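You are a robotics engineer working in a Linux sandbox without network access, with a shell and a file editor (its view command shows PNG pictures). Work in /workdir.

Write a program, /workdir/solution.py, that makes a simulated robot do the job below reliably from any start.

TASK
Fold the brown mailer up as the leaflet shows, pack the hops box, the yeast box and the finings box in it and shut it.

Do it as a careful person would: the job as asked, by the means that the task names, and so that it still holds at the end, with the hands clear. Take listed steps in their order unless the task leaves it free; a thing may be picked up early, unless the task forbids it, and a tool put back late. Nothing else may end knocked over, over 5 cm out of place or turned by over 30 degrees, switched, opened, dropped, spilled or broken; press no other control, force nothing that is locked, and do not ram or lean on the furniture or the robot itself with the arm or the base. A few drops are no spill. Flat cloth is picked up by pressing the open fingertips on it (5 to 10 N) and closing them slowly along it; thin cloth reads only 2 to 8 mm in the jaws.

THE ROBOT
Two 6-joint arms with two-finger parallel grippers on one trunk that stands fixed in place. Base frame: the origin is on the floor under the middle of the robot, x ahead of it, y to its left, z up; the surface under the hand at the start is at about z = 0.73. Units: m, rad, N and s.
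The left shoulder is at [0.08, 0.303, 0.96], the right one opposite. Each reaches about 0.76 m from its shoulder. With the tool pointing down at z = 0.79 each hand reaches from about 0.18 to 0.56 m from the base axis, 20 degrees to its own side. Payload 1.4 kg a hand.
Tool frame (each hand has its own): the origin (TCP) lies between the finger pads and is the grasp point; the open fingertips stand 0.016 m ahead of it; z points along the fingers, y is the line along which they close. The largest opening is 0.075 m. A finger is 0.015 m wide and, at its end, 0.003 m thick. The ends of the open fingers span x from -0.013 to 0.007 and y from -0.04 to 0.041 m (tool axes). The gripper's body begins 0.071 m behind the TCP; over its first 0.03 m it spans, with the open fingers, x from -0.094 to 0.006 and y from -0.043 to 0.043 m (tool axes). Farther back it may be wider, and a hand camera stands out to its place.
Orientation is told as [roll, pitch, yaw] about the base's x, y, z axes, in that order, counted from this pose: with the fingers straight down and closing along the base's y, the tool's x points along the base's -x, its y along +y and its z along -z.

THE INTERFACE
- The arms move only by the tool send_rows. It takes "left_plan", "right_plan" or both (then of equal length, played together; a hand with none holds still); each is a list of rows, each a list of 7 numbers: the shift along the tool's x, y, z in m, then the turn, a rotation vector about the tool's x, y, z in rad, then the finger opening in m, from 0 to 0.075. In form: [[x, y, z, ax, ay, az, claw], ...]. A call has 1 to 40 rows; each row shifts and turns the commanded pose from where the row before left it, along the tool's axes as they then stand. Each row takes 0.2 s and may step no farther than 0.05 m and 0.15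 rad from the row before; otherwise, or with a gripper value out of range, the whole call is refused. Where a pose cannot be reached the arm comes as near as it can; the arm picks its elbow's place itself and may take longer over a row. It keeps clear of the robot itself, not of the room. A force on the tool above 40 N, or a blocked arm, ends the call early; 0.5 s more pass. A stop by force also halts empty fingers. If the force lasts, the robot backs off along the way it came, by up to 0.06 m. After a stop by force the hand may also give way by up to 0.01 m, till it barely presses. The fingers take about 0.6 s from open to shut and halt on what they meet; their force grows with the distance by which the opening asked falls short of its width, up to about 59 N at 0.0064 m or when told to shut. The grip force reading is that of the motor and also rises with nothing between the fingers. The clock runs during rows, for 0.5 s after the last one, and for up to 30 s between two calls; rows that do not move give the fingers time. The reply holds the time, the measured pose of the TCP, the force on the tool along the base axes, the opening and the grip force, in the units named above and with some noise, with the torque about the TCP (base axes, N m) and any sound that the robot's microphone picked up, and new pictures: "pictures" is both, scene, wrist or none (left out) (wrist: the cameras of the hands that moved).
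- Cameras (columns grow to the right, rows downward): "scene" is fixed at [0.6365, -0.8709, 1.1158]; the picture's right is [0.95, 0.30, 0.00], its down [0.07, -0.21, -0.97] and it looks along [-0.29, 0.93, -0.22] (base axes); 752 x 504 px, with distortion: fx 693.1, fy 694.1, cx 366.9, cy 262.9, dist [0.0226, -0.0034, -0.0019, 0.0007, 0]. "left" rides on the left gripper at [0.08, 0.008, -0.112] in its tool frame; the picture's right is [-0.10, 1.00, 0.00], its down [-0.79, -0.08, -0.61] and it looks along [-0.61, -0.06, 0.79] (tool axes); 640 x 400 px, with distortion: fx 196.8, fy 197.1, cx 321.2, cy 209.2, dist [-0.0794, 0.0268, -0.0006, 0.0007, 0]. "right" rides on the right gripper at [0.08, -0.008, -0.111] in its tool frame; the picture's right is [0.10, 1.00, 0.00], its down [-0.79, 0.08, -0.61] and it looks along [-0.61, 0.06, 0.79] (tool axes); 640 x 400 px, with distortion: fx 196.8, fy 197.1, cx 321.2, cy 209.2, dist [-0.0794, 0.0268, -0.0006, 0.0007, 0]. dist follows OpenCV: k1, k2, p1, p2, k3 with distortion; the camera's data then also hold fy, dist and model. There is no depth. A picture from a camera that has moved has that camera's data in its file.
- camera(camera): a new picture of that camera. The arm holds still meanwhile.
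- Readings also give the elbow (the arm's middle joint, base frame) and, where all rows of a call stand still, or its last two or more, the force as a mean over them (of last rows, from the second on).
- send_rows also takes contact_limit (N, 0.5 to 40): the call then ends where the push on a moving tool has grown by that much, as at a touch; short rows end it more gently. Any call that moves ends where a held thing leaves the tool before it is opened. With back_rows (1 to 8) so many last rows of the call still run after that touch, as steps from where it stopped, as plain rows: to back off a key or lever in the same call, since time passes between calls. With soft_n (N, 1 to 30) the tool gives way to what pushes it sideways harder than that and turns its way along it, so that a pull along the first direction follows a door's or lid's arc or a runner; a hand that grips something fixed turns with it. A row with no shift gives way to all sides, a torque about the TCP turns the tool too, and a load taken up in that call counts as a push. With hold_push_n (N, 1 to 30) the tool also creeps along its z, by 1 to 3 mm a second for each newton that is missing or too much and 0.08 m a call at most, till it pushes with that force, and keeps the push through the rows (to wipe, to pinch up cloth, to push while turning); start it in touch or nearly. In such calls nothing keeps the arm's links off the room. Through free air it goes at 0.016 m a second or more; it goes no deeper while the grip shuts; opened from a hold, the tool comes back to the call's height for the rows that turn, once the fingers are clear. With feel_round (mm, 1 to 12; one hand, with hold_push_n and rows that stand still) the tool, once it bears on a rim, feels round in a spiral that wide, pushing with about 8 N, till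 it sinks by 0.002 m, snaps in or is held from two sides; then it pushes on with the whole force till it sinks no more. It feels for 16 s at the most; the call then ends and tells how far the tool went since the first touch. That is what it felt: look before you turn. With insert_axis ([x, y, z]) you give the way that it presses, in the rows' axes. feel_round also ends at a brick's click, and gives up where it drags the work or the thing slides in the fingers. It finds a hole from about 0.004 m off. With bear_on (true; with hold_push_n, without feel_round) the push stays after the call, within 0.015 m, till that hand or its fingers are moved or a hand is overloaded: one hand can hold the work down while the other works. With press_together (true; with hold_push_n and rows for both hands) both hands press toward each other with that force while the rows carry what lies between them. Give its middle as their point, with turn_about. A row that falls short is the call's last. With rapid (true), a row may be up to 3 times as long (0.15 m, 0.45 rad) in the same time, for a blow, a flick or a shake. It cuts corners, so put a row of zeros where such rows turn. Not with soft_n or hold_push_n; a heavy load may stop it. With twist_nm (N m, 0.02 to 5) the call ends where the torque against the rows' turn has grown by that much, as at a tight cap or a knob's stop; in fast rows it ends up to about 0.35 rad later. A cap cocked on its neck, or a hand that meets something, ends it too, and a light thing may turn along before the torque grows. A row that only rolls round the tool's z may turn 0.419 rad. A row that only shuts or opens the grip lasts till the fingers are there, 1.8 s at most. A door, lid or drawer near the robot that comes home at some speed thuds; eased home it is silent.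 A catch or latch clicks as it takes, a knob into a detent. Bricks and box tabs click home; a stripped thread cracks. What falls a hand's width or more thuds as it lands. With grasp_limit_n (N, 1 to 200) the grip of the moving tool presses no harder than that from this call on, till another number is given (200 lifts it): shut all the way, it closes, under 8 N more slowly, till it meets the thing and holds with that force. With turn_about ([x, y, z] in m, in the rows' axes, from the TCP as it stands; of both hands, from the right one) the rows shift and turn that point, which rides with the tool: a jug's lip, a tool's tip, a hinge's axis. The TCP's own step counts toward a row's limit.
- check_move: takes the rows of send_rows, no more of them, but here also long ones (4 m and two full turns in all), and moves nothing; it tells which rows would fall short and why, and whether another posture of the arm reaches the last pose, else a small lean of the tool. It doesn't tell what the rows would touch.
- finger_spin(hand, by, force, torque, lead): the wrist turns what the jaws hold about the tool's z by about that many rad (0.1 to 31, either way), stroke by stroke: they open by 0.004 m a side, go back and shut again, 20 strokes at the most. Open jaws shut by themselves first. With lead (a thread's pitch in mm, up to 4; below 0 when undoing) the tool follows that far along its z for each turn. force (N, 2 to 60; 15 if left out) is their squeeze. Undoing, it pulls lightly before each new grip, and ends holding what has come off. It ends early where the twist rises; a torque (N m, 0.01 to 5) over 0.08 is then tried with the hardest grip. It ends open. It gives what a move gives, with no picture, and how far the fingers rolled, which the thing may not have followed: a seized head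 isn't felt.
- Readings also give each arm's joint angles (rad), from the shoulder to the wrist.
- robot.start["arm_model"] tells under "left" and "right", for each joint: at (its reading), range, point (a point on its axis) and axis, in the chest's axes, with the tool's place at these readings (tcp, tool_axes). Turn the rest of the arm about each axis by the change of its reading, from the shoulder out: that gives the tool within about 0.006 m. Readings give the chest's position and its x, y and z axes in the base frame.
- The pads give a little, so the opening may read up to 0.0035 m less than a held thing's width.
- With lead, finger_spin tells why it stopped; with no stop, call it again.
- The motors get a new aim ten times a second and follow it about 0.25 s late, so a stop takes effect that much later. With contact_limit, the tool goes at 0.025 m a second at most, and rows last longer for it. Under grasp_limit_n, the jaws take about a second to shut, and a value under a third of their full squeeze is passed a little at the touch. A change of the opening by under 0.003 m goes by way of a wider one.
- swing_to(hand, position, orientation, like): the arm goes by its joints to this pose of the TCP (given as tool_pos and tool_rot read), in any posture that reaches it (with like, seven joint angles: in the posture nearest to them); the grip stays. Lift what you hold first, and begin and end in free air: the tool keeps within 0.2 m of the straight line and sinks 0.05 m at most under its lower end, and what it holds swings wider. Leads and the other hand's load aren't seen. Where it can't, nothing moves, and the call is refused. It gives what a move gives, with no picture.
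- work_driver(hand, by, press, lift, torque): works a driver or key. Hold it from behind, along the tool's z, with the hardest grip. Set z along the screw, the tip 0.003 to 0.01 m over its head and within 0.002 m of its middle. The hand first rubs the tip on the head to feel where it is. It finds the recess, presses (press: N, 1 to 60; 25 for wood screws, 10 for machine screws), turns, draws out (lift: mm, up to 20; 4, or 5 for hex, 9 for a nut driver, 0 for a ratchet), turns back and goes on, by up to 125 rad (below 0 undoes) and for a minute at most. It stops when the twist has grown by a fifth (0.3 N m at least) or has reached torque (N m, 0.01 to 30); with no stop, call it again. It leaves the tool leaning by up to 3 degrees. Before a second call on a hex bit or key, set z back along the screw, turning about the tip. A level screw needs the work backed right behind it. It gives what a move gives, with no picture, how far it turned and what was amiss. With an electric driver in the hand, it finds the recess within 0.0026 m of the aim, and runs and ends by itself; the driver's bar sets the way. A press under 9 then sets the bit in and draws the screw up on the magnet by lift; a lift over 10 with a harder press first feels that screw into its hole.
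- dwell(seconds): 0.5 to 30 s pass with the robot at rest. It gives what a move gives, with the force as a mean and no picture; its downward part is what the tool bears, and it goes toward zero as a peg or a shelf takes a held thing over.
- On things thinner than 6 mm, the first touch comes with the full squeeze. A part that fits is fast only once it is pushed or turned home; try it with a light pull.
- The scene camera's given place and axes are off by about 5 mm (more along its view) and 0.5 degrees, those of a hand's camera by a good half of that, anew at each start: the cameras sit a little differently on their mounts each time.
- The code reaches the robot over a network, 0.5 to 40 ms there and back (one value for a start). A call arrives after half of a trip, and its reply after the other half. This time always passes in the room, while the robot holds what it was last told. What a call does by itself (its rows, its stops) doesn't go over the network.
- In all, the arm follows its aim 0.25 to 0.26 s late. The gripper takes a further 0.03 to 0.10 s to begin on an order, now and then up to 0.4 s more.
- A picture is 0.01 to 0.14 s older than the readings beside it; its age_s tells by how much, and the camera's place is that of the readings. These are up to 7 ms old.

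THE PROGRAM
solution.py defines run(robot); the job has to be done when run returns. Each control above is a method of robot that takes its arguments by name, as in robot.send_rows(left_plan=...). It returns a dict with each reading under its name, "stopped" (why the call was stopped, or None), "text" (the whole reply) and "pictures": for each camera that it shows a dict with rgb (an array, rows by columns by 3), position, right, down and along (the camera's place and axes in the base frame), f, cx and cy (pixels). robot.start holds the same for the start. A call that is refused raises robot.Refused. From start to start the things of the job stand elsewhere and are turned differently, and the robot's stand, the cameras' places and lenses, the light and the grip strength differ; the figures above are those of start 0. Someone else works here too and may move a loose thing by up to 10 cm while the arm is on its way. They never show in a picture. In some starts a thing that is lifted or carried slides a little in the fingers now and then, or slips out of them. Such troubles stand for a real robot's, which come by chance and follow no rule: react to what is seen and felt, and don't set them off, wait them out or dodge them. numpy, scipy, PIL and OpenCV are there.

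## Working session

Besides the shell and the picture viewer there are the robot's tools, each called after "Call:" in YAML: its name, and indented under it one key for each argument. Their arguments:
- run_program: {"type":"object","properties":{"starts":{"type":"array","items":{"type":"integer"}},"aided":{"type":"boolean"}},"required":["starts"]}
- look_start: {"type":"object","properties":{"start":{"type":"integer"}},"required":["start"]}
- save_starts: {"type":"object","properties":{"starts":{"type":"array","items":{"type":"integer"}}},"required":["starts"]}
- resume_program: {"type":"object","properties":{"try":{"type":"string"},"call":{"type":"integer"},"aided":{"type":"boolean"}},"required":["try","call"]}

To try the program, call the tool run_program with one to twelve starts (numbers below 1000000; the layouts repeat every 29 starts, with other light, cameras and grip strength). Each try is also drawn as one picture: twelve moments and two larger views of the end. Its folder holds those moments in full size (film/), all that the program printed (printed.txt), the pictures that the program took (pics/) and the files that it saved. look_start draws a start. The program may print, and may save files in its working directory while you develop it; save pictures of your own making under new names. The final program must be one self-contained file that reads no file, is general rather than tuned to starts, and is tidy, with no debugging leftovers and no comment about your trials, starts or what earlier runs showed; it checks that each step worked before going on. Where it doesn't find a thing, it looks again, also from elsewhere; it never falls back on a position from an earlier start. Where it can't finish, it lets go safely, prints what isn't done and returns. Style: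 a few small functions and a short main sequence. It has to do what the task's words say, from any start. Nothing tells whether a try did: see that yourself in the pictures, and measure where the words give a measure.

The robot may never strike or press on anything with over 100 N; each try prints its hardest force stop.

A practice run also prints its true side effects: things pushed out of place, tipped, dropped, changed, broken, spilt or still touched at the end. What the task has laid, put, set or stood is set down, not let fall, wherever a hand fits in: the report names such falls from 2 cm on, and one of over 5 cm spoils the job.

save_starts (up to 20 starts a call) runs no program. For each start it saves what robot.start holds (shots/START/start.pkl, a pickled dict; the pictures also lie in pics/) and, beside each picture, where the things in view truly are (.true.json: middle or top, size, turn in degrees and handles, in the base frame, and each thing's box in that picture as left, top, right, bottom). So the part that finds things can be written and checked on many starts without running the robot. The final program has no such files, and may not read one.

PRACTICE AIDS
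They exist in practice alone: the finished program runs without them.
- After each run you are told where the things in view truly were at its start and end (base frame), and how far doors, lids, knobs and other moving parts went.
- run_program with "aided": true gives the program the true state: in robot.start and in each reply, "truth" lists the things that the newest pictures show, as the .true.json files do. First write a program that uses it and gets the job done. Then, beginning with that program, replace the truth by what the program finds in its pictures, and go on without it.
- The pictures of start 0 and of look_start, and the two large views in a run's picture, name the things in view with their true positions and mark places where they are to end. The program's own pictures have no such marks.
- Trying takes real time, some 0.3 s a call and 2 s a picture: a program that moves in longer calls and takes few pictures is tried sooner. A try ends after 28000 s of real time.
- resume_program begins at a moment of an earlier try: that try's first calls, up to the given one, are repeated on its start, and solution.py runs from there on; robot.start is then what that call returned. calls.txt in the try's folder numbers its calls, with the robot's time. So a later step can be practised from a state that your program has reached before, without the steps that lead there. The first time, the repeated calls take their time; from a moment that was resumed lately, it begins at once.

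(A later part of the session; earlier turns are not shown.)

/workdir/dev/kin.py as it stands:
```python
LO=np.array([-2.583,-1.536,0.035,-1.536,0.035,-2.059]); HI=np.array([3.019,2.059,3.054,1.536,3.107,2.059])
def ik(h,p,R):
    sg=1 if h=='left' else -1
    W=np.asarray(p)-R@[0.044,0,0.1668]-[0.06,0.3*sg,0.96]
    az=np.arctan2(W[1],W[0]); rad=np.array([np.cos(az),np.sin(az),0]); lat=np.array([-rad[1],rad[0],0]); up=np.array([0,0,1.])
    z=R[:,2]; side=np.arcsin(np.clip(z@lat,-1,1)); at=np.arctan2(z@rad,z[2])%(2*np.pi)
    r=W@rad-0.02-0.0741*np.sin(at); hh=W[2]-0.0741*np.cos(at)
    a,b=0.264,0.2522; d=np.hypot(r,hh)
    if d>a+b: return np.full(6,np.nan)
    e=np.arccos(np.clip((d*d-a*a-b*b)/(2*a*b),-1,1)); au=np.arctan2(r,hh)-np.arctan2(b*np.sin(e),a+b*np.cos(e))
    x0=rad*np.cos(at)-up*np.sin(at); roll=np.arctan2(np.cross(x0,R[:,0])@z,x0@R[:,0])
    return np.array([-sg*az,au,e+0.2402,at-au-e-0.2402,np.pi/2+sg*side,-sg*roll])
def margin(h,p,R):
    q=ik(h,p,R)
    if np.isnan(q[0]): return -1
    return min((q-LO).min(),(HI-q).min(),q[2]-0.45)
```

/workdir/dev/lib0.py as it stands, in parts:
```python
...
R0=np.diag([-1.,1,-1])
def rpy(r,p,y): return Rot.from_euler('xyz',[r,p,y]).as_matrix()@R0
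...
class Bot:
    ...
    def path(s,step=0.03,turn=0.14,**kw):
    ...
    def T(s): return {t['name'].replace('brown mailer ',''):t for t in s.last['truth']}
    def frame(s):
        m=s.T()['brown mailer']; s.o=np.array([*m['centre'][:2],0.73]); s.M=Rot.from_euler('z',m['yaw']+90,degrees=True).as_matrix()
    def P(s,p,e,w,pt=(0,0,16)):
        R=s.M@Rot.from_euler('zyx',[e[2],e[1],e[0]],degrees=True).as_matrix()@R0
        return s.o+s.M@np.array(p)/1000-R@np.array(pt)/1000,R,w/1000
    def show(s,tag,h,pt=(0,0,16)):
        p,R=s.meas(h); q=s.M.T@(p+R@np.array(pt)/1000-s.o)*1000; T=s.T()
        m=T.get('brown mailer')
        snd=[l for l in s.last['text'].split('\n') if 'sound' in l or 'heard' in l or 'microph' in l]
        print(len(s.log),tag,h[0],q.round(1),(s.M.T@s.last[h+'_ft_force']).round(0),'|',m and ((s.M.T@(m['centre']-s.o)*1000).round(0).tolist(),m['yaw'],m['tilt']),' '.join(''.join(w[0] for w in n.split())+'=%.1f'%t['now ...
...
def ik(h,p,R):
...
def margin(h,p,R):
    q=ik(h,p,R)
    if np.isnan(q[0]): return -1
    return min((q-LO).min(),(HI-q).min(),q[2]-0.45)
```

View /workdir/v/a.png

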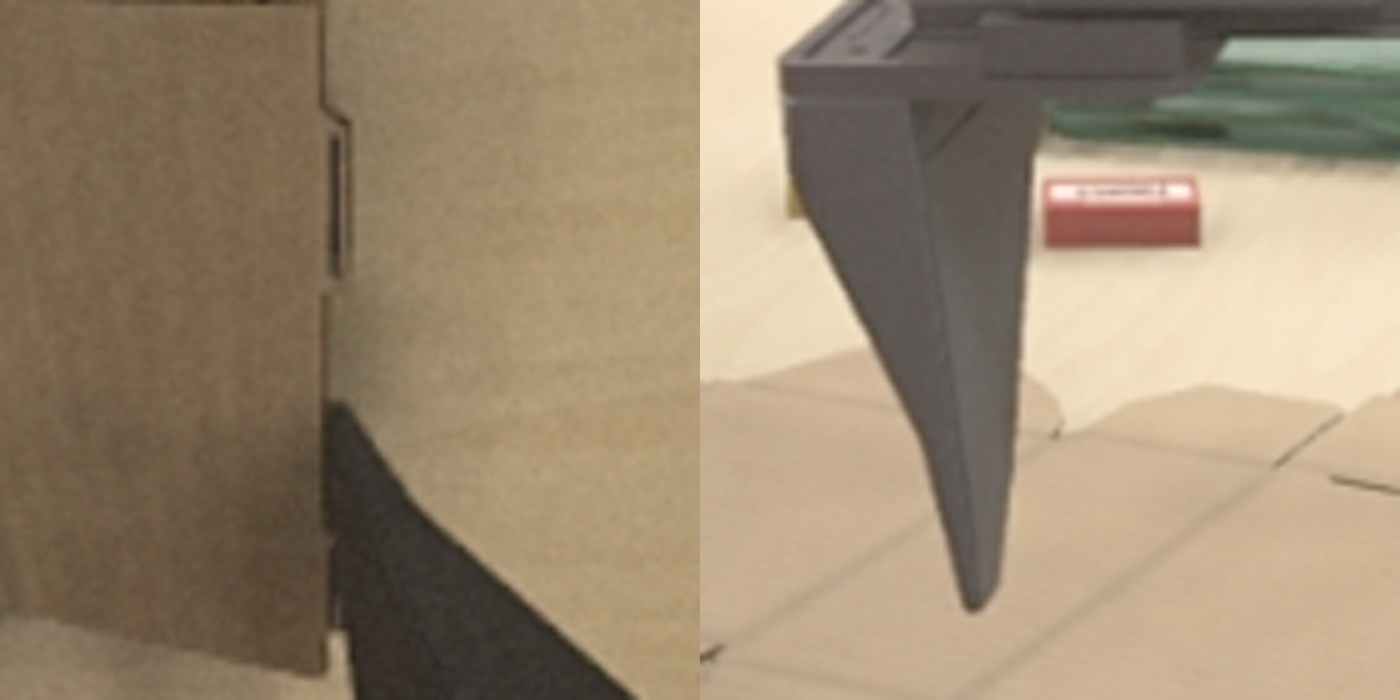

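```bash
cd /workdir && cat > dev/e6.py <<'E'
def run(robot):
    b=Bot(robot); b.frame(); P=b.P
    pt=(0,37.5,16); e=(-7,0,0); u=-88
    b.path(right=[P((-90,-60,100),(25,0,0),0)],left=[P((u,166,60),e,75,pt)])
    b.path(right=[P((-90,-60,12),(25,0,0),0)],left=[P((u,157,12),e,75,pt)])
    b.path(right=[P((-90,-60,-12),(25,0,0),0)],left=[P((u,154,-3),e,75,pt)],step=0.005); b.show('down','left',pt)
    p,R,w=b.cmd['left']
    for w in (63,53):
        pt=(0,w/2,16); b.path(left=[(p,R,w/1000)]); b.show('close','left',pt)
    def arc(a,r=44,e=e): 
        a=np.radians(a); return P((u,93+r*np.cos(a),2+r*np.sin(a)),e,w,pt)
    for a in (8,20,32,45,60):
        b.path(left=[arc(a)],step=0.005); b.show('lift','left',pt)
    w=75; pt=(0,w/2,16); e=(-30,0,0)
    b.path(left=[arc(55,75),arc(35,85,e),arc(8,80,e)]); b.show('free','left',pt)
    if b.T()['left front ear']['now']>12:
      cur=10
      for top in (70,90,110,130,150):
        b.path(left=[arc(a,42,(min(25,a-45),0,0)) for a in np.linspace(cur,top,int((top-cur)/12)+2)]); b.show('fold %d'%top,'left',pt)
        cur=max(10,top-70)
        b.path(left=[arc(a,42,(min(25,a-45),0,0)) for a in np.linspace(top,cur,int((top-cur)/15)+2)[1:]]); b.show('back','left',pt)
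      for i in range(2):
        b.last=robot.dwell(seconds=5); b.show('wait','left',pt)
    pickle.dump(b.log,open('log.pkl','wb'))
E
cat dev/lib0.py dev/e6.py > solution.py
```

```text
(no output)
```

Call:
run_program:
  starts: [6]
  aided: true

```text
start 6: the program ran to its end; ended at 43 s after 23 calls; force stops 0; side effects: refill box front is still touched; refill box left front ear is still touched; picture: runs/011_start6/film.png
truly, at the start (base frame, m): brown mailer middle [0.391, -0.047, 0.731], turned -92.0 degrees; hops box middle [0.602, 0.195, 0.738], turned -26.0 degrees; brown mailer inside top [0.395, -0.047, 0.733], turned -92.0 degrees; yeast box middle [0.543, -0.317, 0.738], turned -75.0 degrees; finings box middle [0.689, -0.358, 0.738], turned -34.0 degrees; brown mailer right inner wall middle [0.383, -0.255, 0.731], turned to 0.0 degrees (shut 90.0, open 0.0); brown mailer right wall top middle [0.385, -0.218, 0.731], turned to 0.0 degrees (shut 90.0, open 0.0); brown mailer right front ear middle [0.292, -0.166, 0.731], turned to -0.0 degrees (shut 90.0, open 0.0); brown mailer right outer wall middle [0.386, -0.18, 0.731], turned to 0.0 degrees (shut 90.0, open 0.0); brown mailer left front ear middle [0.301, 0.079, 0.731], turned to -0.0 degrees (shut 90.0, open 0.0); brown mailer right back ear middle [0.481, -0.173, 0.731], turned to 0.0 degrees (shut 90.0, open 0.0); brown mailer front wall middle [0.295, -0.043, 0.731], turned to 0.0 degrees (shut 90.0, open 0.0); brown mailer left outer wall middle [0.396, 0.086, 0.731], turned to 0.0 degrees (shut 90.0, open 0.0); brown mailer left wall top middle [0.398, 0.124, 0.731], turned to 0.0 degrees (shut 90.0, open 0.0); brown mailer left inner wall middle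 [0.399, 0.161, 0.731], turned to 0.0 degrees (shut 90.0, open 0.0); brown mailer back wall middle [0.487, -0.051, 0.731], turned to -0.0 degrees (shut 90.0, open 0.0)
truly, at the end (base frame, m): brown mailer middle [0.389, -0.034, 0.732], turned -92.0 degrees; hops box middle [0.602, 0.195, 0.738], turned -26.0 degrees; brown mailer inside top [0.393, -0.035, 0.733], turned -92.0 degrees; yeast box middle [0.543, -0.317, 0.738], turned -75.0 degrees; finings box middle [0.689, -0.358, 0.738], turned -34.0 degrees; brown mailer left front ear middle [0.298, 0.059, 0.759], turned to 102.2 degrees (shut 90.0, open 0.0); brown mailer right front ear middle [0.289, -0.153, 0.732], turned to 0.7 degrees (shut 90.0, open 0.0); brown mailer front wall middle [0.293, -0.03, 0.731], turned to 0.1 degrees (shut 90.0, open 0.0); brown mailer right outer wall middle [0.383, -0.167, 0.732], turned to 0.1 degrees (shut 90.0, open 0.0); brown mailer left outer wall middle [0.394, 0.098, 0.732], turned to 0.4 degrees (shut 90.0, open 0.0); brown mailer right wall top middle [0.381, -0.205, 0.732], turned to -0.0 degrees (shut 90.0, open 0.0); brown mailer left wall top middle [0.396, 0.136, 0.732], turned to -0.2 degrees (shut 90.0, open 0.0); brown mailer right inner wall middle [0.38, -0.242, 0.732], turned to -0.0 degrees (shut 90.0, open 0.0); brown mailer left inner wall middle [0.397, 0.174, 0.732], turned to -0.1 degrees (shut 90.0, open 0.0); brown mailer right back ear middle [0.478, -0.161, 0.732], turned to 0.0 degrees (shut 90.0, open 0.0); brown mailer back wall middle [0.485, -0.039, 0.732], turned to -0.2 degrees (shut 90.0, open 0.0)
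truly, parts that move: brown mailer right inner wall turns from 90 (shut) to 0 (open) degrees: 0 at the start, 0 to 0 on the way, -0 at the end; brown mailer right wall top turns from 90 (shut) to 0 (open) degrees: 0 at the start, 0 to 0 on the way, -0 at the end; brown mailer right front ear turns from 90 (shut) to 0 (open) degrees: -0 at the start, -0 to 0.7 on the way, 0.7 at the end; brown mailer right outer wall turns from 90 (shut) to 0 (open) degrees: 0 at the start, 0 to 0.1 on the way, 0.1 at the end; brown mailer left front ear turns from 90 (shut) to 0 (open) degrees: -0 at the start, -0 to 104.1 on the way, 102.2 at the end; brown mailer right back ear turns from 90 (shut) to 0 (open) degrees: 0 at the start, 0 to 0 on the way, 0 at the end; brown mailer front wall turns from 90 (shut) to 0 (open) degrees: 0 at the start, 0 to 0.1 on the way, 0.1 at the end; brown mailer left outer wall turns from 90 (shut) to 0 (open) degrees: 0 at the start, 0 to 0.5 on the way, 0.4 at the end
. 2.] | ([-1.0, 5.0, 2.0], -92.0, 0) lfe=41.0
11 free l [-91.4 174.8  14.4] [-0. -1.  3.] | ([-2.0, 10.0, 2.0], -92.0, 0) lfe=14.7 rfe=0.7
12 fold 70 l [-86.9 107.1  40.1] [-4.  8.  1.] | ([-2.0, 11.0, 2.0], -92.0, 0) lfe=101.4 rfe=0.7
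13 back l [-90.8 140.2   6.6] [-0. -0.  3.] | ([-2.0, 11.0, 2.0], -92.0, 0) lfe=50.6 rfe=0.7
STOP None ['left hand out of reach, approached as far as the arm can: row 12 (row 12: the arm would meet the other arm; short by 0.003 m and 0.017 rad)']
14 fold 90 l [-86.7 104.   41.4] [-5.  6.  1.] | ([-2.0, 11.0, 2.0], -92.0, 0) lfe=104.1 rfe=0.7
STOP None ['left hand out of reach, approached as far as the arm can: row 1 (row 1: the arm would meet the other arm; short by 0.002 m and 0.07 rad)']
15 back l [-87.7 105.1  42.7] [-4.  7.  0.] | ([-2.0, 11.0, 2.0], -92.0, 0) lfe=103.3 rfe=0.7
STOP None ['left hand out of reach, approached as far as the arm can: row 15 (row 15: the arm would meet the other arm; short by 0.005 m and 0.052 rad)']
16 fold 110 l [-86.1 105.9  39.1] [-4.  7.  2.] | ([-2.0, 11.0, 2.0], -92.0, 0) lfe=103.4 rfe=0.7
STOP None ['left hand out of reach, approached as far as the arm can: row 1 (row 1: the arm would meet the other arm; short by 0.018 m and 0.07 rad)']
17 back l [-87.4 107.7  40.3] [-5.  6.  2.] | ([-2.0, 12.0, 2.0], -92.0, 0) lfe=101.9 rfe=0.7
STOP None ['left hand out of reach, approached as far as the arm can: row 10 (row 10: the arm would meet the other arm; short by 0.007 m and 0.0 rad)']
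18 fold 130 l [-87.3 106.1  41.3] [-4.  7.  2.] | ([-2.0, 12.0, 2.0], -92.0, 0) lfe=103.2 rfe=0.7
STOP None ['left hand out of reach, approached as far as the arm can: row 1 (row 1: the arm would meet the other arm; short by 0.015 m and 0.035 rad)']
19 back l [-87.8 106.8  41.8] [-5.  7.  1.] | ([-2.0, 12.0, 2.0], -92.0, 0) lfe=102.5 rfe=0.7
STOP None ['left hand out of reach, approached as far as the arm can: row 4 (row 4: the arm would meet the other arm; short by 0.008 m and 0.0 rad)']
20 fold 150 l [-88.2 107.7  41.2] [-5.  7.  2.] | ([-2.0, 12.0, 2.0], -92.0, 0) lfe=102.2 rfe=0.7
STOP None ['left hand out of reach, approached as far as the arm can: row 1 (row 1: the arm would meet the other arm; short by 0.024 m and 0.017 rad)']
21 back l [-88.5 108.   41.3] [-5.  6.  2.] | ([-2.0, 12.0, 2.0], -92.0, 0) lfe=101.9 rfe=0.7
21 wait l [-88.6 108.2  41.5] [-3.  5.  2.] | ([-2.0, 12.0, 2.0], -92.0, 0) lfe=102.0 rfe=0.7
21 wait l [-88.8 108.6  41.6] [-3.  3.  1.] | ([-2.0, 13.0, 2.0], -92.0, 0) lfe=102.2 rfe=0.7
```

```bash
cd /workdir && head -9 runs/011_start6/printed.txt
```

```text
3 down l [-89.1 156.7   0.7] [-2.  4. 12.] | ([-0.0, 4.0, 2.0], -93.0, 0) 
4 close l [-89.3 156.1   0.5] [-1.  4. 10.] | ([-0.0, 4.0, 2.0], -93.0, 0) 
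5 close l [-89.6 155.2   0.9] [5. 3. 8.] | ([-0.0, 4.0, 2.0], -93.0, 0) 
6 lift l [-89.2 154.5   4.9] [ 2.  6. -4.] | ([-0.0, 4.0, 2.0], -93.0, 0) lfe=2.9
7 lift l [-89.  153.5  14.5] [ 1.  6. -3.] | ([-1.0, 4.0, 2.0], -93.0, 0) lfe=12.5
8 lift l [-89.3 150.7  23.4] [ 2.  6. -3.] | ([-1.0, 4.0, 2.0], -92.0, 0) lfe=21.8
9 lift l [-89.4 146.8  31.4] [ 1.  7. -1.] | ([-1.0, 4.0, 2.0], -92.0, 0) lfe=30.8
10 lift l [-89.8 141.   39.6] [2. 8. 2.] | ([-1.0, 5.0, 2.0], -92.0, 0) lfe=41.0
11 free l [-91.4 174.8  14.4] [-0. -1.  3.] | ([-2.0, 10.0, 2.0], -92.0, 0) lfe=14.7 rfe=0.7
```

View /workdir/runs/011_start6/film.png

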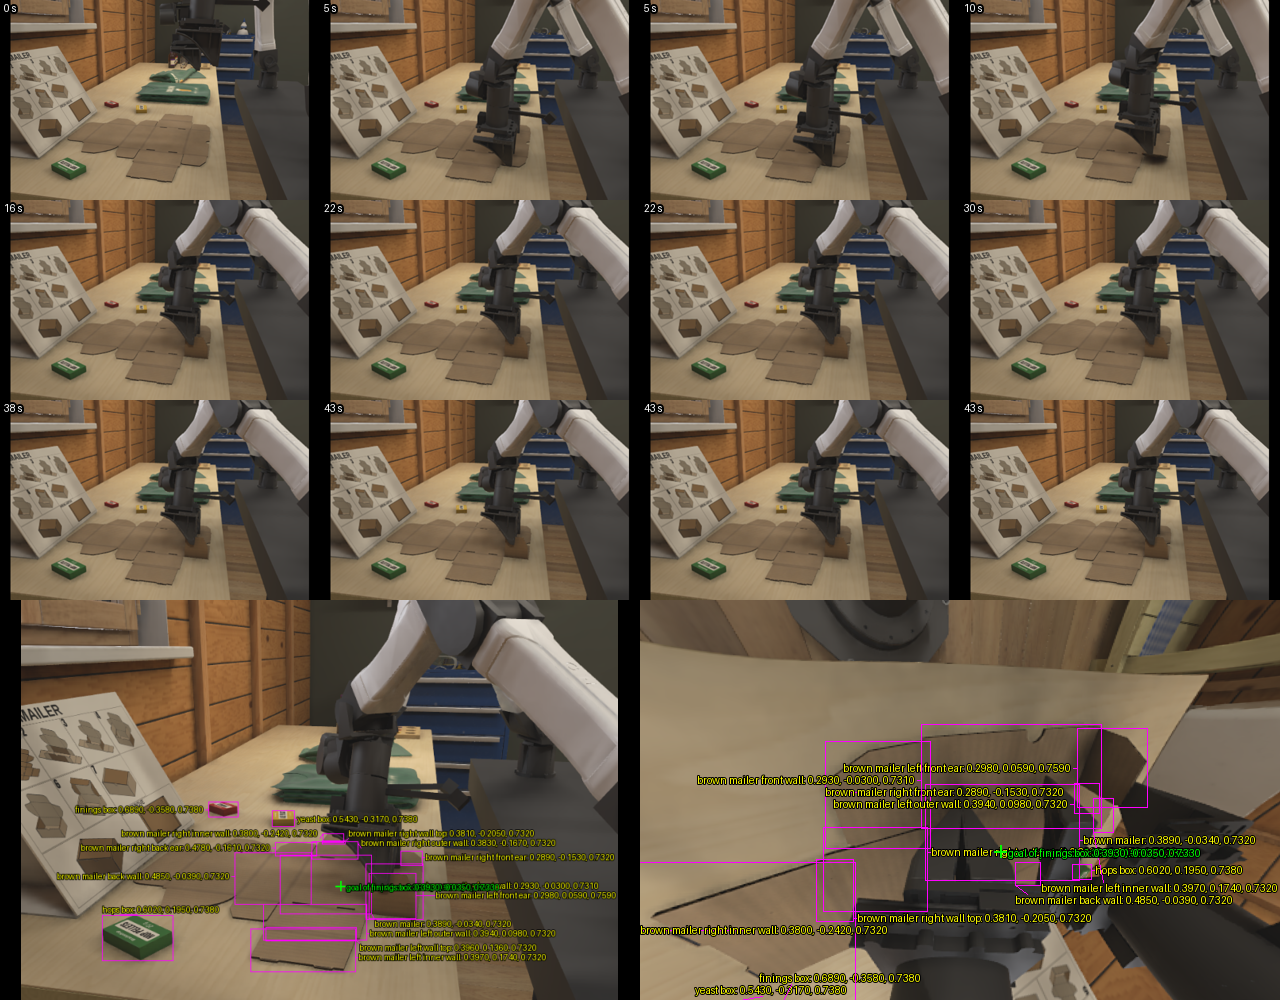

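```bash
cd /workdir && cat > dev/e7.py <<'E'
def run(robot):
    b=Bot(robot); b.frame(); P=b.P
    b.cmd=pickle.load(open('/workdir/runs/011_start6/log.pkl','rb'))[12]['cmd']
    u=-88; w=0; pt=(0,0,16); e=(-25,0,0)
    b.path(right=[P((-90,-70,30),(25,0,0),0),P((-90,-125,30),(0,0,0),0),P((-90,-125,-8),(0,0,0),0)])
    b.path(left=[P((u,200,100),(-35,0,0),75,(0,37.5,16)),P((u,190,80),e,0),P((u,170,20),e,0)]); b.frame(); b.show('free','left')
    def arc(a,r=46):
        a=np.radians(a); return P((u,95+r*np.cos(a)+4*np.sin(a),2+r*np.sin(a)-3*np.cos(a)),(-25+max(0,min(25,(np.degrees(a)-90)/2)),0,0),w,pt)
    cur=20
    for top,dw in ((110,0),(110,12),(130,0),(150,0),(165,0),(178,0)):
        b.path(left=[arc(a) for a in np.linspace(cur,top,int((top-cur)/15)+2)]); b.show('fold %d'%top,'left',pt)
        if dw: b.last=robot.dwell(seconds=dw)
        cur=top*0.6-35
        b.path(left=[arc(a) for a in np.linspace(top,cur,int((top-cur)/20)+2)[1:]]); b.show('back','left',pt)
    for i in range(2):
        b.last=robot.dwell(seconds=10); b.show('wait','left',pt)
    pickle.dump(b.log,open('log.pkl','wb'))
E
cat dev/lib0.py dev/e7.py > solution.py
```

```text
(no output)
```

Call:
resume_program:
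  try: "runs/011_start6"
  call: 13
  aided: true

```text
start 6: the program ran to its end; ended at 82 s after 17 calls; force stops 0; side effects: refill box right front ear is still touched; picture: runs/012_start6/film.png
truly, at the start (base frame, m): brown mailer middle [0.391, -0.047, 0.731], turned -92.0 degrees; hops box middle [0.602, 0.195, 0.738], turned -26.0 degrees; brown mailer inside top [0.395, -0.047, 0.733], turned -92.0 degrees; yeast box middle [0.543, -0.317, 0.738], turned -75.0 degrees; finings box middle [0.689, -0.358, 0.738], turned -34.0 degrees; brown mailer right inner wall middle [0.383, -0.255, 0.731], turned to 0.0 degrees (shut 90.0, open 0.0); brown mailer right wall top middle [0.385, -0.218, 0.731], turned to 0.0 degrees (shut 90.0, open 0.0); brown mailer right front ear middle [0.292, -0.166, 0.731], turned to -0.0 degrees (shut 90.0, open 0.0); brown mailer right outer wall middle [0.386, -0.18, 0.731], turned to 0.0 degrees (shut 90.0, open 0.0); brown mailer left front ear middle [0.301, 0.079, 0.731], turned to -0.0 degrees (shut 90.0, open 0.0); brown mailer right back ear middle [0.481, -0.173, 0.731], turned to 0.0 degrees (shut 90.0, open 0.0); brown mailer front wall middle [0.295, -0.043, 0.731], turned to 0.0 degrees (shut 90.0, open 0.0); brown mailer left outer wall middle [0.396, 0.086, 0.731], turned to 0.0 degrees (shut 90.0, open 0.0); brown mailer left wall top middle [0.398, 0.124, 0.731], turned to 0.0 degrees (shut 90.0, open 0.0); brown mailer left inner wall middle [0.399, 0.161, 0.731], turned to 0.0 degrees (shut 90.0, open 0.0); brown mailer back wall middle [0.487, -0.051, 0.731], turned to -0.0 degrees (shut 90.0, open 0.0)
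truly, at the end (base frame, m): brown mailer middle [0.389, -0.036, 0.732], turned -93.0 degrees; hops box middle [0.602, 0.195, 0.738], turned -26.0 degrees; brown mailer inside top [0.393, -0.037, 0.733], turned -93.0 degrees; yeast box middle [0.543, -0.317, 0.738], turned -75.0 degrees; finings box middle [0.689, -0.358, 0.738], turned -34.0 degrees; brown mailer right front ear middle [0.289, -0.155, 0.731], turned to -0.2 degrees (shut 90.0, open 0.0); brown mailer left front ear middle [0.299, 0.063, 0.759], turned to 89.0 degrees (shut 90.0, open 0.0); brown mailer right outer wall middle [0.383, -0.169, 0.732], turned to 0.3 degrees (shut 90.0, open 0.0); brown mailer right wall top middle [0.381, -0.207, 0.732], turned to -0.0 degrees (shut 90.0, open 0.0); brown mailer left outer wall middle [0.395, 0.096, 0.732], turned to 0.1 degrees (shut 90.0, open 0.0); brown mailer left wall top middle [0.396, 0.134, 0.732], turned to -0.1 degrees (shut 90.0, open 0.0); brown mailer right inner wall middle [0.38, -0.244, 0.732], turned to -0.0 degrees (shut 90.0, open 0.0); brown mailer front wall middle [0.293, -0.032, 0.731], turned to 0.0 degrees (shut 90.0, open 0.0); brown mailer left inner wall middle [0.398, 0.172, 0.732], turned to -0.1 degrees (shut 90.0, open 0.0); brown mailer right back ear middle [0.478, -0.163, 0.732], turned to 0.3 degrees (shut 90.0, open 0.0); brown mailer left back ear middle [0.489, 0.082, 0.732], turned to 0.2 degrees (shut 90.0, open 0.0)
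truly, parts that move: brown mailer right inner wall turns from 90 (shut) to 0 (open) degrees: 0 at the start, 0 to 0 on the way, -0 at the end; brown mailer right wall top turns from 90 (shut) to 0 (open) degrees: 0 at the start, 0 to 0 on the way, -0 at the end; brown mailer right front ear turns from 90 (shut) to 0 (open) degrees: -0 at the start, -0.2 to 0.7 on the way, -0.2 at the end; brown mailer right outer wall turns from 90 (shut) to 0 (open) degrees: 0 at the start, 0 to 0.3 on the way, 0.3 at the end; brown mailer left front ear turns from 90 (shut) to 0 (open) degrees: -0 at the start, -0 to 172 on the way, 89 at the end; brown mailer right back ear turns from 90 (shut) to 0 (open) degrees: 0 at the start, 0 to 0.3 on the way, 0.3 at the end; brown mailer front wall turns from 90 (shut) to 0 (open) degrees: 0 at the start, 0 to 0.1 on the way, 0 at the end; brown mailer left outer wall turns from 90 (shut) to 0 (open) degrees: 0 at the start, 0 to 0.5 on the way, 0.1 at the end
2 free l [-92.3 170.6  19.2] [-1.  2.  2.] | ([0.0, 0.0, 2.0], -92.0, 0) lfe=50.6
3 fold 110 l [-87.6  81.5  48.1] [-4.  2.  2.] | ([0.0, 0.0, 2.0], -92.0, 0) lfe=110.8
4 back l [-90.2 139.   21.8] [-0. -0.  3.] | ([0.0, 0.0, 2.0], -92.0, 0) lfe=54.1
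5 fold 110 l [-86.5  80.8  48.2] [-4.  3.  1.] | ([0.0, 0.0, 2.0], -92.0, 0) lfe=112.3
6 back l [-90.2 139.7  21.7] [-1. -1.  3.] | ([0.0, 0.0, 2.0], -92.0, 0) lfe=61.2
7 fold 130 l [-85.6  63.8  41.6] [-3.  3.  2.] | ([0.0, 0.0, 2.0], -92.0, 0) lfe=133.5
8 back l [-89.7 134.6  29.3] [-1. -1.  3.] | ([0.0, 0.0, 2.0], -92.0, 0) lfe=66.3
9 fold 150 l [-87.   54.2  29.7] [-3.  4.  2.] | ([0.0, 0.0, 2.0], -92.0, 0) lfe=151.1
10 back l [-89.  127.8  36.1] [ 0. -1.  3.] | ([0.0, 0.0, 2.0], -92.0, 0) lfe=75.7
11 fold 165 l [-88.1  50.   19.8] [-4.  4.  2.] | ([0.0, 0.0, 2.0], -92.0, 0) lfe=163.5
12 back l [-89.2 122.8  38.3] [ 2. -1. -1.] | ([0.0, 0.0, 2.0], -92.0, 0) lfe=82.8
13 fold 178 l [-89.8  49.7  11.5] [-3.  5.  7.] | ([0.0, 0.0, 2.0], -93.0, 0) lfe=172.0
14 back l [-89.6 116.9  41.2] [ 4. -2. -2.] | ([0.0, 0.0, 2.0], -93.0, 0) lfe=89.0
14 wait l [-89.4 116.7  41.5] [ 3. -1. -1.] | ([0.0, 0.0, 2.0], -93.0, 0) lfe=89.0
14 wait l [-89.3 116.6  41.7] [ 2. -1. -1.] | ([0.0, 0.0, 2.0], -93.0, 0) lfe=89.0
```

```bash
cd /workdir
cd dev && cat lib0.py > /tmp/t.py && cat >> /tmp/t.py <<'E'
def fk(h,q):
    sg=1 if h=='left' else -1
    rot=lambda ax,a:Rot.from_rotvec(np.array(ax)*a).as_matrix()
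    A=[];O=[]
    p=np.array([0.06,0.3*sg,0.96]);A.append(np.array([0,0,-sg*1.]));O.append(p);R=rot([0,0,-sg],q[0])
    p=p+R@[0.02,0,0];A.append(R[:,1]);O.append(p);R=R@rot([0,1,0],q[1])
    p=p+R@[0,0,0.264];A.append(R[:,1]);O.append(p);R=R@rot([0,1,0],q[2])
    p=p+R@[-0.06,0,0.245];A.append(R[:,1]);O.append(p);R=R@rot([0,1,0],q[3])
    p=p+R@[0,0,0.074];A.append(-sg*R[:,0]);O.append(p);R=R@rot([-sg,0,0],q[4]-np.pi/2)
    A.append(-sg*R[:,2]);O.append(p);R=R@rot([0,0,-sg],q[5])
    p=p+R@[0.044,0,0.1663]
    J=np.array([np.r_[np.cross(a,p-o),a] for a,o in zip(A,O)]).T
    return p,R,J
D=[];TT=[];E=[]
for f in ('007_start6','008_start6','009_start6','010_start6','011_start6','012_start6'):
  L=pickle.load(open(f'/workdir/runs/{f}/log.pkl','rb'))
  for r in L:
    if 'out of reach' in r['text']: break
    for h in ('left','right'):
        q=np.array(r[h+'_joint angles'])[[0,1,3,4,5,6]];p,R,J=fk(h,q)
        E.append(np.r_[p-r[h+'_tool_pos'],Rot.from_matrix(R.T@rpy(*r[h+'_tool_rot'])).as_rotvec()])
        qc=ik(h,*r['cmd'][h][:2]);qm=ik(h,r[h+'_tool_pos'],rpy(*r[h+'_tool_rot']))
        D.append(qc-qm);TT.append(-J.T@np.r_[r[h+'_ft_force'],r[h+'_ft_torque']])
        if f[:3] in('011',) and (h=='left' or len(D)%8==0): print(h[0],(D[-1]*1000).round(0),TT[-1].round(2))
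D=np.array(D);TT=np.array(TT);print(np.mean(E,0),np.std(E,0))
for j in range(6):
    c=np.polyfit(D[:,j],TT[:,j],1);print(j,c,np.std(np.polyval(c,D[:,j])-TT[:,j]),np.corrcoef(D[:,j],TT[:,j])[0,1])
E
python3 /tmp/t.py; python3 - <<'E'
import os
for gl in ('osmesa','egl'):
    r=os.system(f"MUJOCO_GL={gl} python3 -c \"import mujoco;print(mujoco.__version__);m=mujoco.MjModel.from_xml_string('<mujoco/>');r=mujoco.Renderer(m);print('ok')\" 2>&1 | tail -1")
E
```

```text
l [ -1.   2.   2. -27. -12. -13.] [-0.19  0.59  0.56  0.08  0.13 -0.1 ]
r [ -1.   5.  -1. -29. -18.  18.] [ 0.39  0.37  0.09 -0.21 -0.17  0.07]
l [  1.   3.   3. -19.  -4.   6.] [0.04 1.03 0.74 0.07 0.06 0.01]
l [  2.   8.   3. -22.  -4.   9.] [ 0.51  2.67 -0.   -1.33 -0.17  0.2 ]
l [  2.   6.   1. -29. -26.  13.] [ 0.65  2.28 -0.06 -1.24 -0.28  0.18]
l [  3.  10.  -5. -32. -42.  15.] [ 1.7   2.95  2.24  0.25 -0.73  0.14]
r [ 12.  25.   9. -63.  49.   3.] [ 3.68  8.77  2.85 -0.83  0.98 -0.1 ]
l [  4.  -3. -14. -17. -63.  28.] [ 1.82 -1.41 -1.11 -0.22 -1.09  0.33]
l [  6.  -3. -10. -25. -64.  33.] [ 1.64 -1.26 -1.25 -0.37 -1.01  0.31]
l [  6.  -2. -10. -31. -68.  37.] [ 1.78 -1.27 -1.14 -0.27 -1.06  0.33]
l [  5.  -2.  -9. -39. -76.  40.] [ 1.91 -0.77 -1.36 -0.72 -1.15  0.43]
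r [ 12.  25.   9. -62.  50.   3.] [ 4.12  8.62  2.89 -0.8   0.74 -0.09]
l [  9.   2. -11. -50. -80.  46.] [ 2.37 -0.03 -0.85 -0.73 -1.34  0.51]
l [  0.   5.   0. -21. -11. -13.] [-0.24  0.62  0.29 -0.11  0.28 -0.2 ]
l [ 13.  51. -74.  75.  32.  36.] [ 0.74 -1.08 -2.64 -2.02 -0.22  0.37]
l [ 17.  -1. -19.  11.   4.  -4.] [-0.06  0.69  0.32 -0.04  0.27 -0.16]
r [ 10.  20.  11. -47.  83.  -5.] [ 2.92  8.02  3.26 -0.25  1.25 -0.2 ]
[0.     0.0001 0.     0.0001 0.     0.    ] [0.0003 0.0002 0.0003 0.0009 0.0011 0.0009]
0 [94.4871  0.6259] 1.3479393973519749 0.4198359968137299
1 [255.3976   0.5171] 2.7332087277238775 0.731205840784475
2 [96.1249  1.1466] 1.407459372924365 0.710874822167411
3 [ 2.4993 -0.5956] 0.6003278313170098 0.13768320495745265
4 [14.2635 -0.0142] 0.22398644273087392 0.8880803694564902
5 [ 8.6149 -0.0325] 0.09524131447277502 0.7655905115992881
AttributeError: 'NoneType' object has no attribute 'glGetError'
AttributeError: 'NoneType' object has no attribute 'eglQueryString'
```

```bash
cd /workdir && cat > dev/e8.py <<'E'
def run(robot):
    b=Bot(robot); b.frame(); P=b.P
    rng=np.random.default_rng(1)
    for h,sg in (('right',-1),('left',1)):
        p=np.array([0.36,0.25*sg,0.92]); t=time.time()
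        b.last=robot.swing_to(hand=h,position=p.tolist(),orientation=[0,0,0]); b.cmd[h]=(p,R0,0.075)
    b.last['cmd']=dict(b.cmd); b.log.append(b.last); print(b.last['t'],b.last['left_tool_pos'],b.last['left_tool_rot'],b.last['right_tool_pos'],b.last['right_tool_rot'])
    def rnd(h,sg,c):
        while True:
            x=P((rng.uniform(-80,110),c+sg*rng.uniform(130,170),rng.uniform(40,150)),(-sg*rng.uniform(-5,35),rng.uniform(-25,20),-sg*rng.uniform(-25,95)),rng.choice([0,40,75]))
            if margin(h,*x[:2])>0.08: return x
    for i in range(18):
        c=rng.uniform(-110,110)
        b.path(left=[rnd('left',1,c)]*2,right=[rnd('right',-1,c)]*2,pictures='wrist',step=0.045)
    for u,c,e in ((0,0,(0,0,0)),(-90,0,(0,0,60)),(90,0,(20,0,0))):
        def both(z): return dict(left=[P((u,c+125,z),(-e[0],e[1],-e[2]),0)]*3,right=[P((u,c-125,z),e,0)]*3)
        b.path(**both(60))
        for z in (20,12,8,4,0,-4,-8,-12,-4,4,12,60): b.path(**both(z),step=0.02)
    pickle.dump(b.log,open('log.pkl','wb'))
E
cat dev/lib0.py dev/e8.py > solution.py
```

```text
(no output)
```

Call:
run_program:
  starts: [4,9]
  aided: true

```text
start 4: the program ran to its end; ended at 95 s after 59 calls; force stops 0; side effects: none; picture: runs/013_start4/film.png
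truly, at the start (base frame, m): brown mailer middle [0.37, -0.076, 0.731], turned -103.0 degrees; hops box middle [0.61, 0.166, 0.738], turned -99.0 degrees; brown mailer inside top [0.374, -0.077, 0.733], turned -103.0 degrees; yeast box middle [0.548, -0.344, 0.738], turned 30.0 degrees; finings box middle [0.657, -0.34, 0.738], turned 70.0 degrees; brown mailer left front ear middle [0.305, 0.065, 0.731], turned to -0.0 degrees (shut 90.0, open 0.0); brown mailer front wall middle [0.277, -0.054, 0.731], turned to 0.0 degrees (shut 90.0, open 0.0); brown mailer right inner wall middle [0.324, -0.279, 0.731], turned to 0.0 degrees (shut 90.0, open 0.0); brown mailer right wall top middle [0.332, -0.242, 0.731], turned to 0.0 degrees (shut 90.0, open 0.0); brown mailer left outer wall middle [0.4, 0.054, 0.731], turned to 0.0 degrees (shut 90.0, open 0.0); brown mailer right outer wall middle [0.34, -0.205, 0.731], turned to 0.0 degrees (shut 90.0, open 0.0); brown mailer left wall top middle [0.408, 0.091, 0.731], turned to 0.0 degrees (shut 90.0, open 0.0); brown mailer right back ear middle [0.435, -0.216, 0.731], turned to 0.0 degrees (shut 90.0, open 0.0); brown mailer left inner wall middle [0.417, 0.127, 0.731], turned to 0.0 degrees (shut 90.0, open 0.0); brown mailer right front ear middle [0.25, -0.174, 0.731], turned to -0.0 degrees (shut 90.0, open 0.0); brown mailer left back ear middle [0.49, 0.023, 0.731], turned to 0.0 degrees (shut 90.0, open 0.0)
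truly, at the end (base frame, m): brown mailer middle [0.37, -0.076, 0.731], turned -103.0 degrees; hops box middle [0.61, 0.166, 0.738], turned -99.0 degrees; brown mailer inside top [0.374, -0.077, 0.733], turned -103.0 degrees; yeast box middle [0.548, -0.344, 0.738], turned 30.0 degrees; finings box middle [0.657, -0.34, 0.738], turned 70.0 degrees; brown mailer left back ear middle [0.49, 0.023, 0.731], turned to -0.0 degrees (shut 90.0, open 0.0); brown mailer right back ear middle [0.435, -0.216, 0.731], turned to -0.0 degrees (shut 90.0, open 0.0); brown mailer right outer wall middle [0.34, -0.205, 0.732], turned to 0.0 degrees (shut 90.0, open 0.0); brown mailer left outer wall middle [0.4, 0.054, 0.732], turned to 0.0 degrees (shut 90.0, open 0.0); brown mailer right wall top middle [0.332, -0.242, 0.732], turned to 0.5 degrees (shut 90.0, open 0.0); brown mailer left wall top middle [0.408, 0.091, 0.732], turned to 0.2 degrees (shut 90.0, open 0.0); brown mailer left lid wing middle [0.581, -0.008, 0.732], turned to 0.0 degrees (shut 90.0, open 0.0); brown mailer right lid wing middle [0.531, -0.228, 0.732], turned to 0.0 degrees (shut 90.0, open 0.0); brown mailer right inner wall middle [0.324, -0.278, 0.732], turned to -0.0 degrees (shut 90.0, open 0.0); brown mailer left inner wall middle [0.417, 0.127, 0.732], turned to -0.0 degrees (shut 90.0, open 0.0); brown mailer back wall middle [0.464, -0.097, 0.731], turned to -0.0 degrees (shut 90.0, open 0.0)
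truly, parts that move: brown mailer left front ear turns from 90 (shut) to 0 (open) degrees: -0 at the start, -0.1 to -0 on the way, -0 at the end; brown mailer front wall turns from 90 (shut) to 0 (open) degrees: 0 at the start, 0 to 0.1 on the way, 0 at the end; brown mailer right inner wall turns from 90 (shut) to 0 (open) degrees: 0 at the start, 0 to 0 on the way, -0 at the end; brown mailer right wall top turns from 90 (shut) to 0 (open) degrees: 0 at the start, 0 to 0.5 on the way, 0.5 at the end; brown mailer left outer wall turns from 90 (shut) to 0 (open) degrees: 0 at the start, 0 to 0 on the way, 0 at the end; brown mailer right outer wall turns from 90 (shut) to 0 (open) degrees: 0 at the start, 0 to 0 on the way, 0 at the end; brown mailer left wall top turns from 90 (shut) to 0 (open) degrees: 0 at the start, 0 to 0.2 on the way, 0.2 at the end; brown mailer right back ear turns from 90 (shut) to 0 (open) degrees: 0 at the start, -0.2 to 0 on the way, -0 at the end
2.0 [0.3576, 0.2498, 0.9193] [0.009, 0.014, 0.033] [0.3592, -0.2498, 0.9215] [0.005, 0.003, 0.011]

start 9: the program ran to its end; ended at 97 s after 59 calls; force stops 2, the hardest at 48 N; side effects: none; picture: runs/013_start9/film.png
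truly, at the start (base frame, m): brown mailer middle [0.363, -0.063, 0.731], turned -69.0 degrees; hops box middle [0.462, 0.183, 0.738], turned 34.0 degrees; brown mailer inside top [0.367, -0.061, 0.733], turned -69.0 degrees; yeast box middle [0.58, -0.319, 0.738], turned 45.0 degrees; finings box middle [0.652, -0.216, 0.738], turned -134.0 degrees; brown mailer left outer wall middle [0.315, 0.061, 0.731], turned to 0.0 degrees (shut 90.0, open 0.0); brown mailer left front ear middle [0.231, 0.018, 0.731], turned to -0.0 degrees (shut 90.0, open 0.0); brown mailer left wall top middle [0.302, 0.097, 0.731], turned to 0.0 degrees (shut 90.0, open 0.0); brown mailer left inner wall middle [0.288, 0.131, 0.731], turned to 0.0 degrees (shut 90.0, open 0.0); brown mailer front wall middle [0.274, -0.097, 0.731], turned to 0.0 degrees (shut 90.0, open 0.0); brown mailer left back ear middle [0.407, 0.086, 0.731], turned to 0.0 degrees (shut 90.0, open 0.0); brown mailer right front ear middle [0.319, -0.211, 0.731], turned to -0.0 degrees (shut 90.0, open 0.0); brown mailer back wall middle [0.453, -0.028, 0.731], turned to -0.0 degrees (shut 90.0, open 0.0); brown mailer right outer wall middle [0.411, -0.187, 0.731], turned to 0.0 degrees (shut 90.0, open 0.0); brown mailer right wall top middle [0.424, -0.222, 0.731], turned to 0.0 degrees (shut 90.0, open 0.0); brown mailer left lid wing middle [0.501, 0.111, 0.731], turned to 0.0 degrees (shut 90.0, open 0.0)
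truly, at the end (base frame, m): brown mailer middle [0.363, -0.063, 0.731], turned -69.0 degrees; hops box middle [0.462, 0.183, 0.738], turned 34.0 degrees; brown mailer inside top [0.367, -0.062, 0.733], turned -69.0 degrees; yeast box middle [0.58, -0.319, 0.738], turned 45.0 degrees; finings box middle [0.652, -0.216, 0.738], turned -134.0 degrees; brown mailer right back ear middle [0.496, -0.144, 0.731], turned to -0.0 degrees (shut 90.0, open 0.0); brown mailer left back ear middle [0.408, 0.085, 0.731], turned to -0.0 degrees (shut 90.0, open 0.0); brown mailer right outer wall middle [0.411, -0.187, 0.732], turned to 0.2 degrees (shut 90.0, open 0.0); brown mailer right wall top middle [0.424, -0.223, 0.732], turned to 0.2 degrees (shut 90.0, open 0.0); brown mailer left outer wall middle [0.316, 0.061, 0.732], turned to 0.0 degrees (shut 90.0, open 0.0); brown mailer left wall top middle [0.302, 0.096, 0.732], turned to 0.5 degrees (shut 90.0, open 0.0); brown mailer right lid wing middle [0.582, -0.1, 0.732], turned to 0.0 degrees (shut 90.0, open 0.0); brown mailer left lid wing middle [0.501, 0.11, 0.732], turned to 0.0 degrees (shut 90.0, open 0.0); brown mailer right inner wall middle [0.438, -0.258, 0.732], turned to -0.0 degrees (shut 90.0, open 0.0); brown mailer left inner wall middle [0.289, 0.131, 0.732], turned to -0.0 degrees (shut 90.0, open 0.0); brown mailer back wall middle [0.453, -0.029, 0.731], turned to 0.0 degrees (shut 90.0, open 0.0)
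truly, parts that move: brown mailer left outer wall turns from 90 (shut) to 0 (open) degrees: 0 at the start, 0 to 0 on the way, 0 at the end; brown mailer left front ear turns from 90 (shut) to 0 (open) degrees: -0 at the start, -0 to -0 on the way, -0 at the end; brown mailer left wall top turns from 90 (shut) to 0 (open) degrees: 0 at the start, 0 to 0.5 on the way, 0.5 at the end; brown mailer left inner wall turns from 90 (shut) to 0 (open) degrees: 0 at the start, 0 to 0 on the way, -0 at the end; brown mailer front wall turns from 90 (shut) to 0 (open) degrees: 0 at the start, 0 to 0 on the way, 0 at the end; brown mailer left back ear turns from 90 (shut) to 0 (open) degrees: 0 at the start, -0.2 to 0 on the way, -0 at the end; brown mailer right front ear turns from 90 (shut) to 0 (open) degrees: -0 at the start, -0.1 to -0 on the way, -0 at the end; brown mailer back wall turns from 90 (shut) to 0 (open) degrees: -0 at the start, -0 to -0 on the way, 0 at the end
2.2 [0.3584, 0.2493, 0.9195] [0.005, 0.012, 0.028] [0.3586, -0.2502, 0.9209] [0.0, 0.001, -0.005]
STOP None ["left hand out of reach, approached as far as the arm can: row 1 (row 1: the arm would meet the robot's body; short by 0.004 m and 0.0 rad)"]
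STOP stopped in row 2 (right hand): the force on the tool passed its limit at 41 N (the readings are from after the stop); the commanded pose is now the measured one ["left hand out of reach, approached as far as the arm can: row 1 (row 1: the arm would meet the robot's body; short by 0.013 m and 0.0 rad)"]
STOP stopped in row 2 (right hand): the force on the tool passed its limit at 48 N (the readings are from after the stop); the commanded pose is now the measured one ["left hand out of reach, approached as far as the arm can: row 1 (row 1: the arm would meet the robot's body; short by 0.016 m and 0.0 rad)"]
STOP None ["left hand out of reach, approached as far as the arm can: row 1 (row 1: the arm would meet the robot's body; short by 0.008 m and 0.0 rad)"]
```

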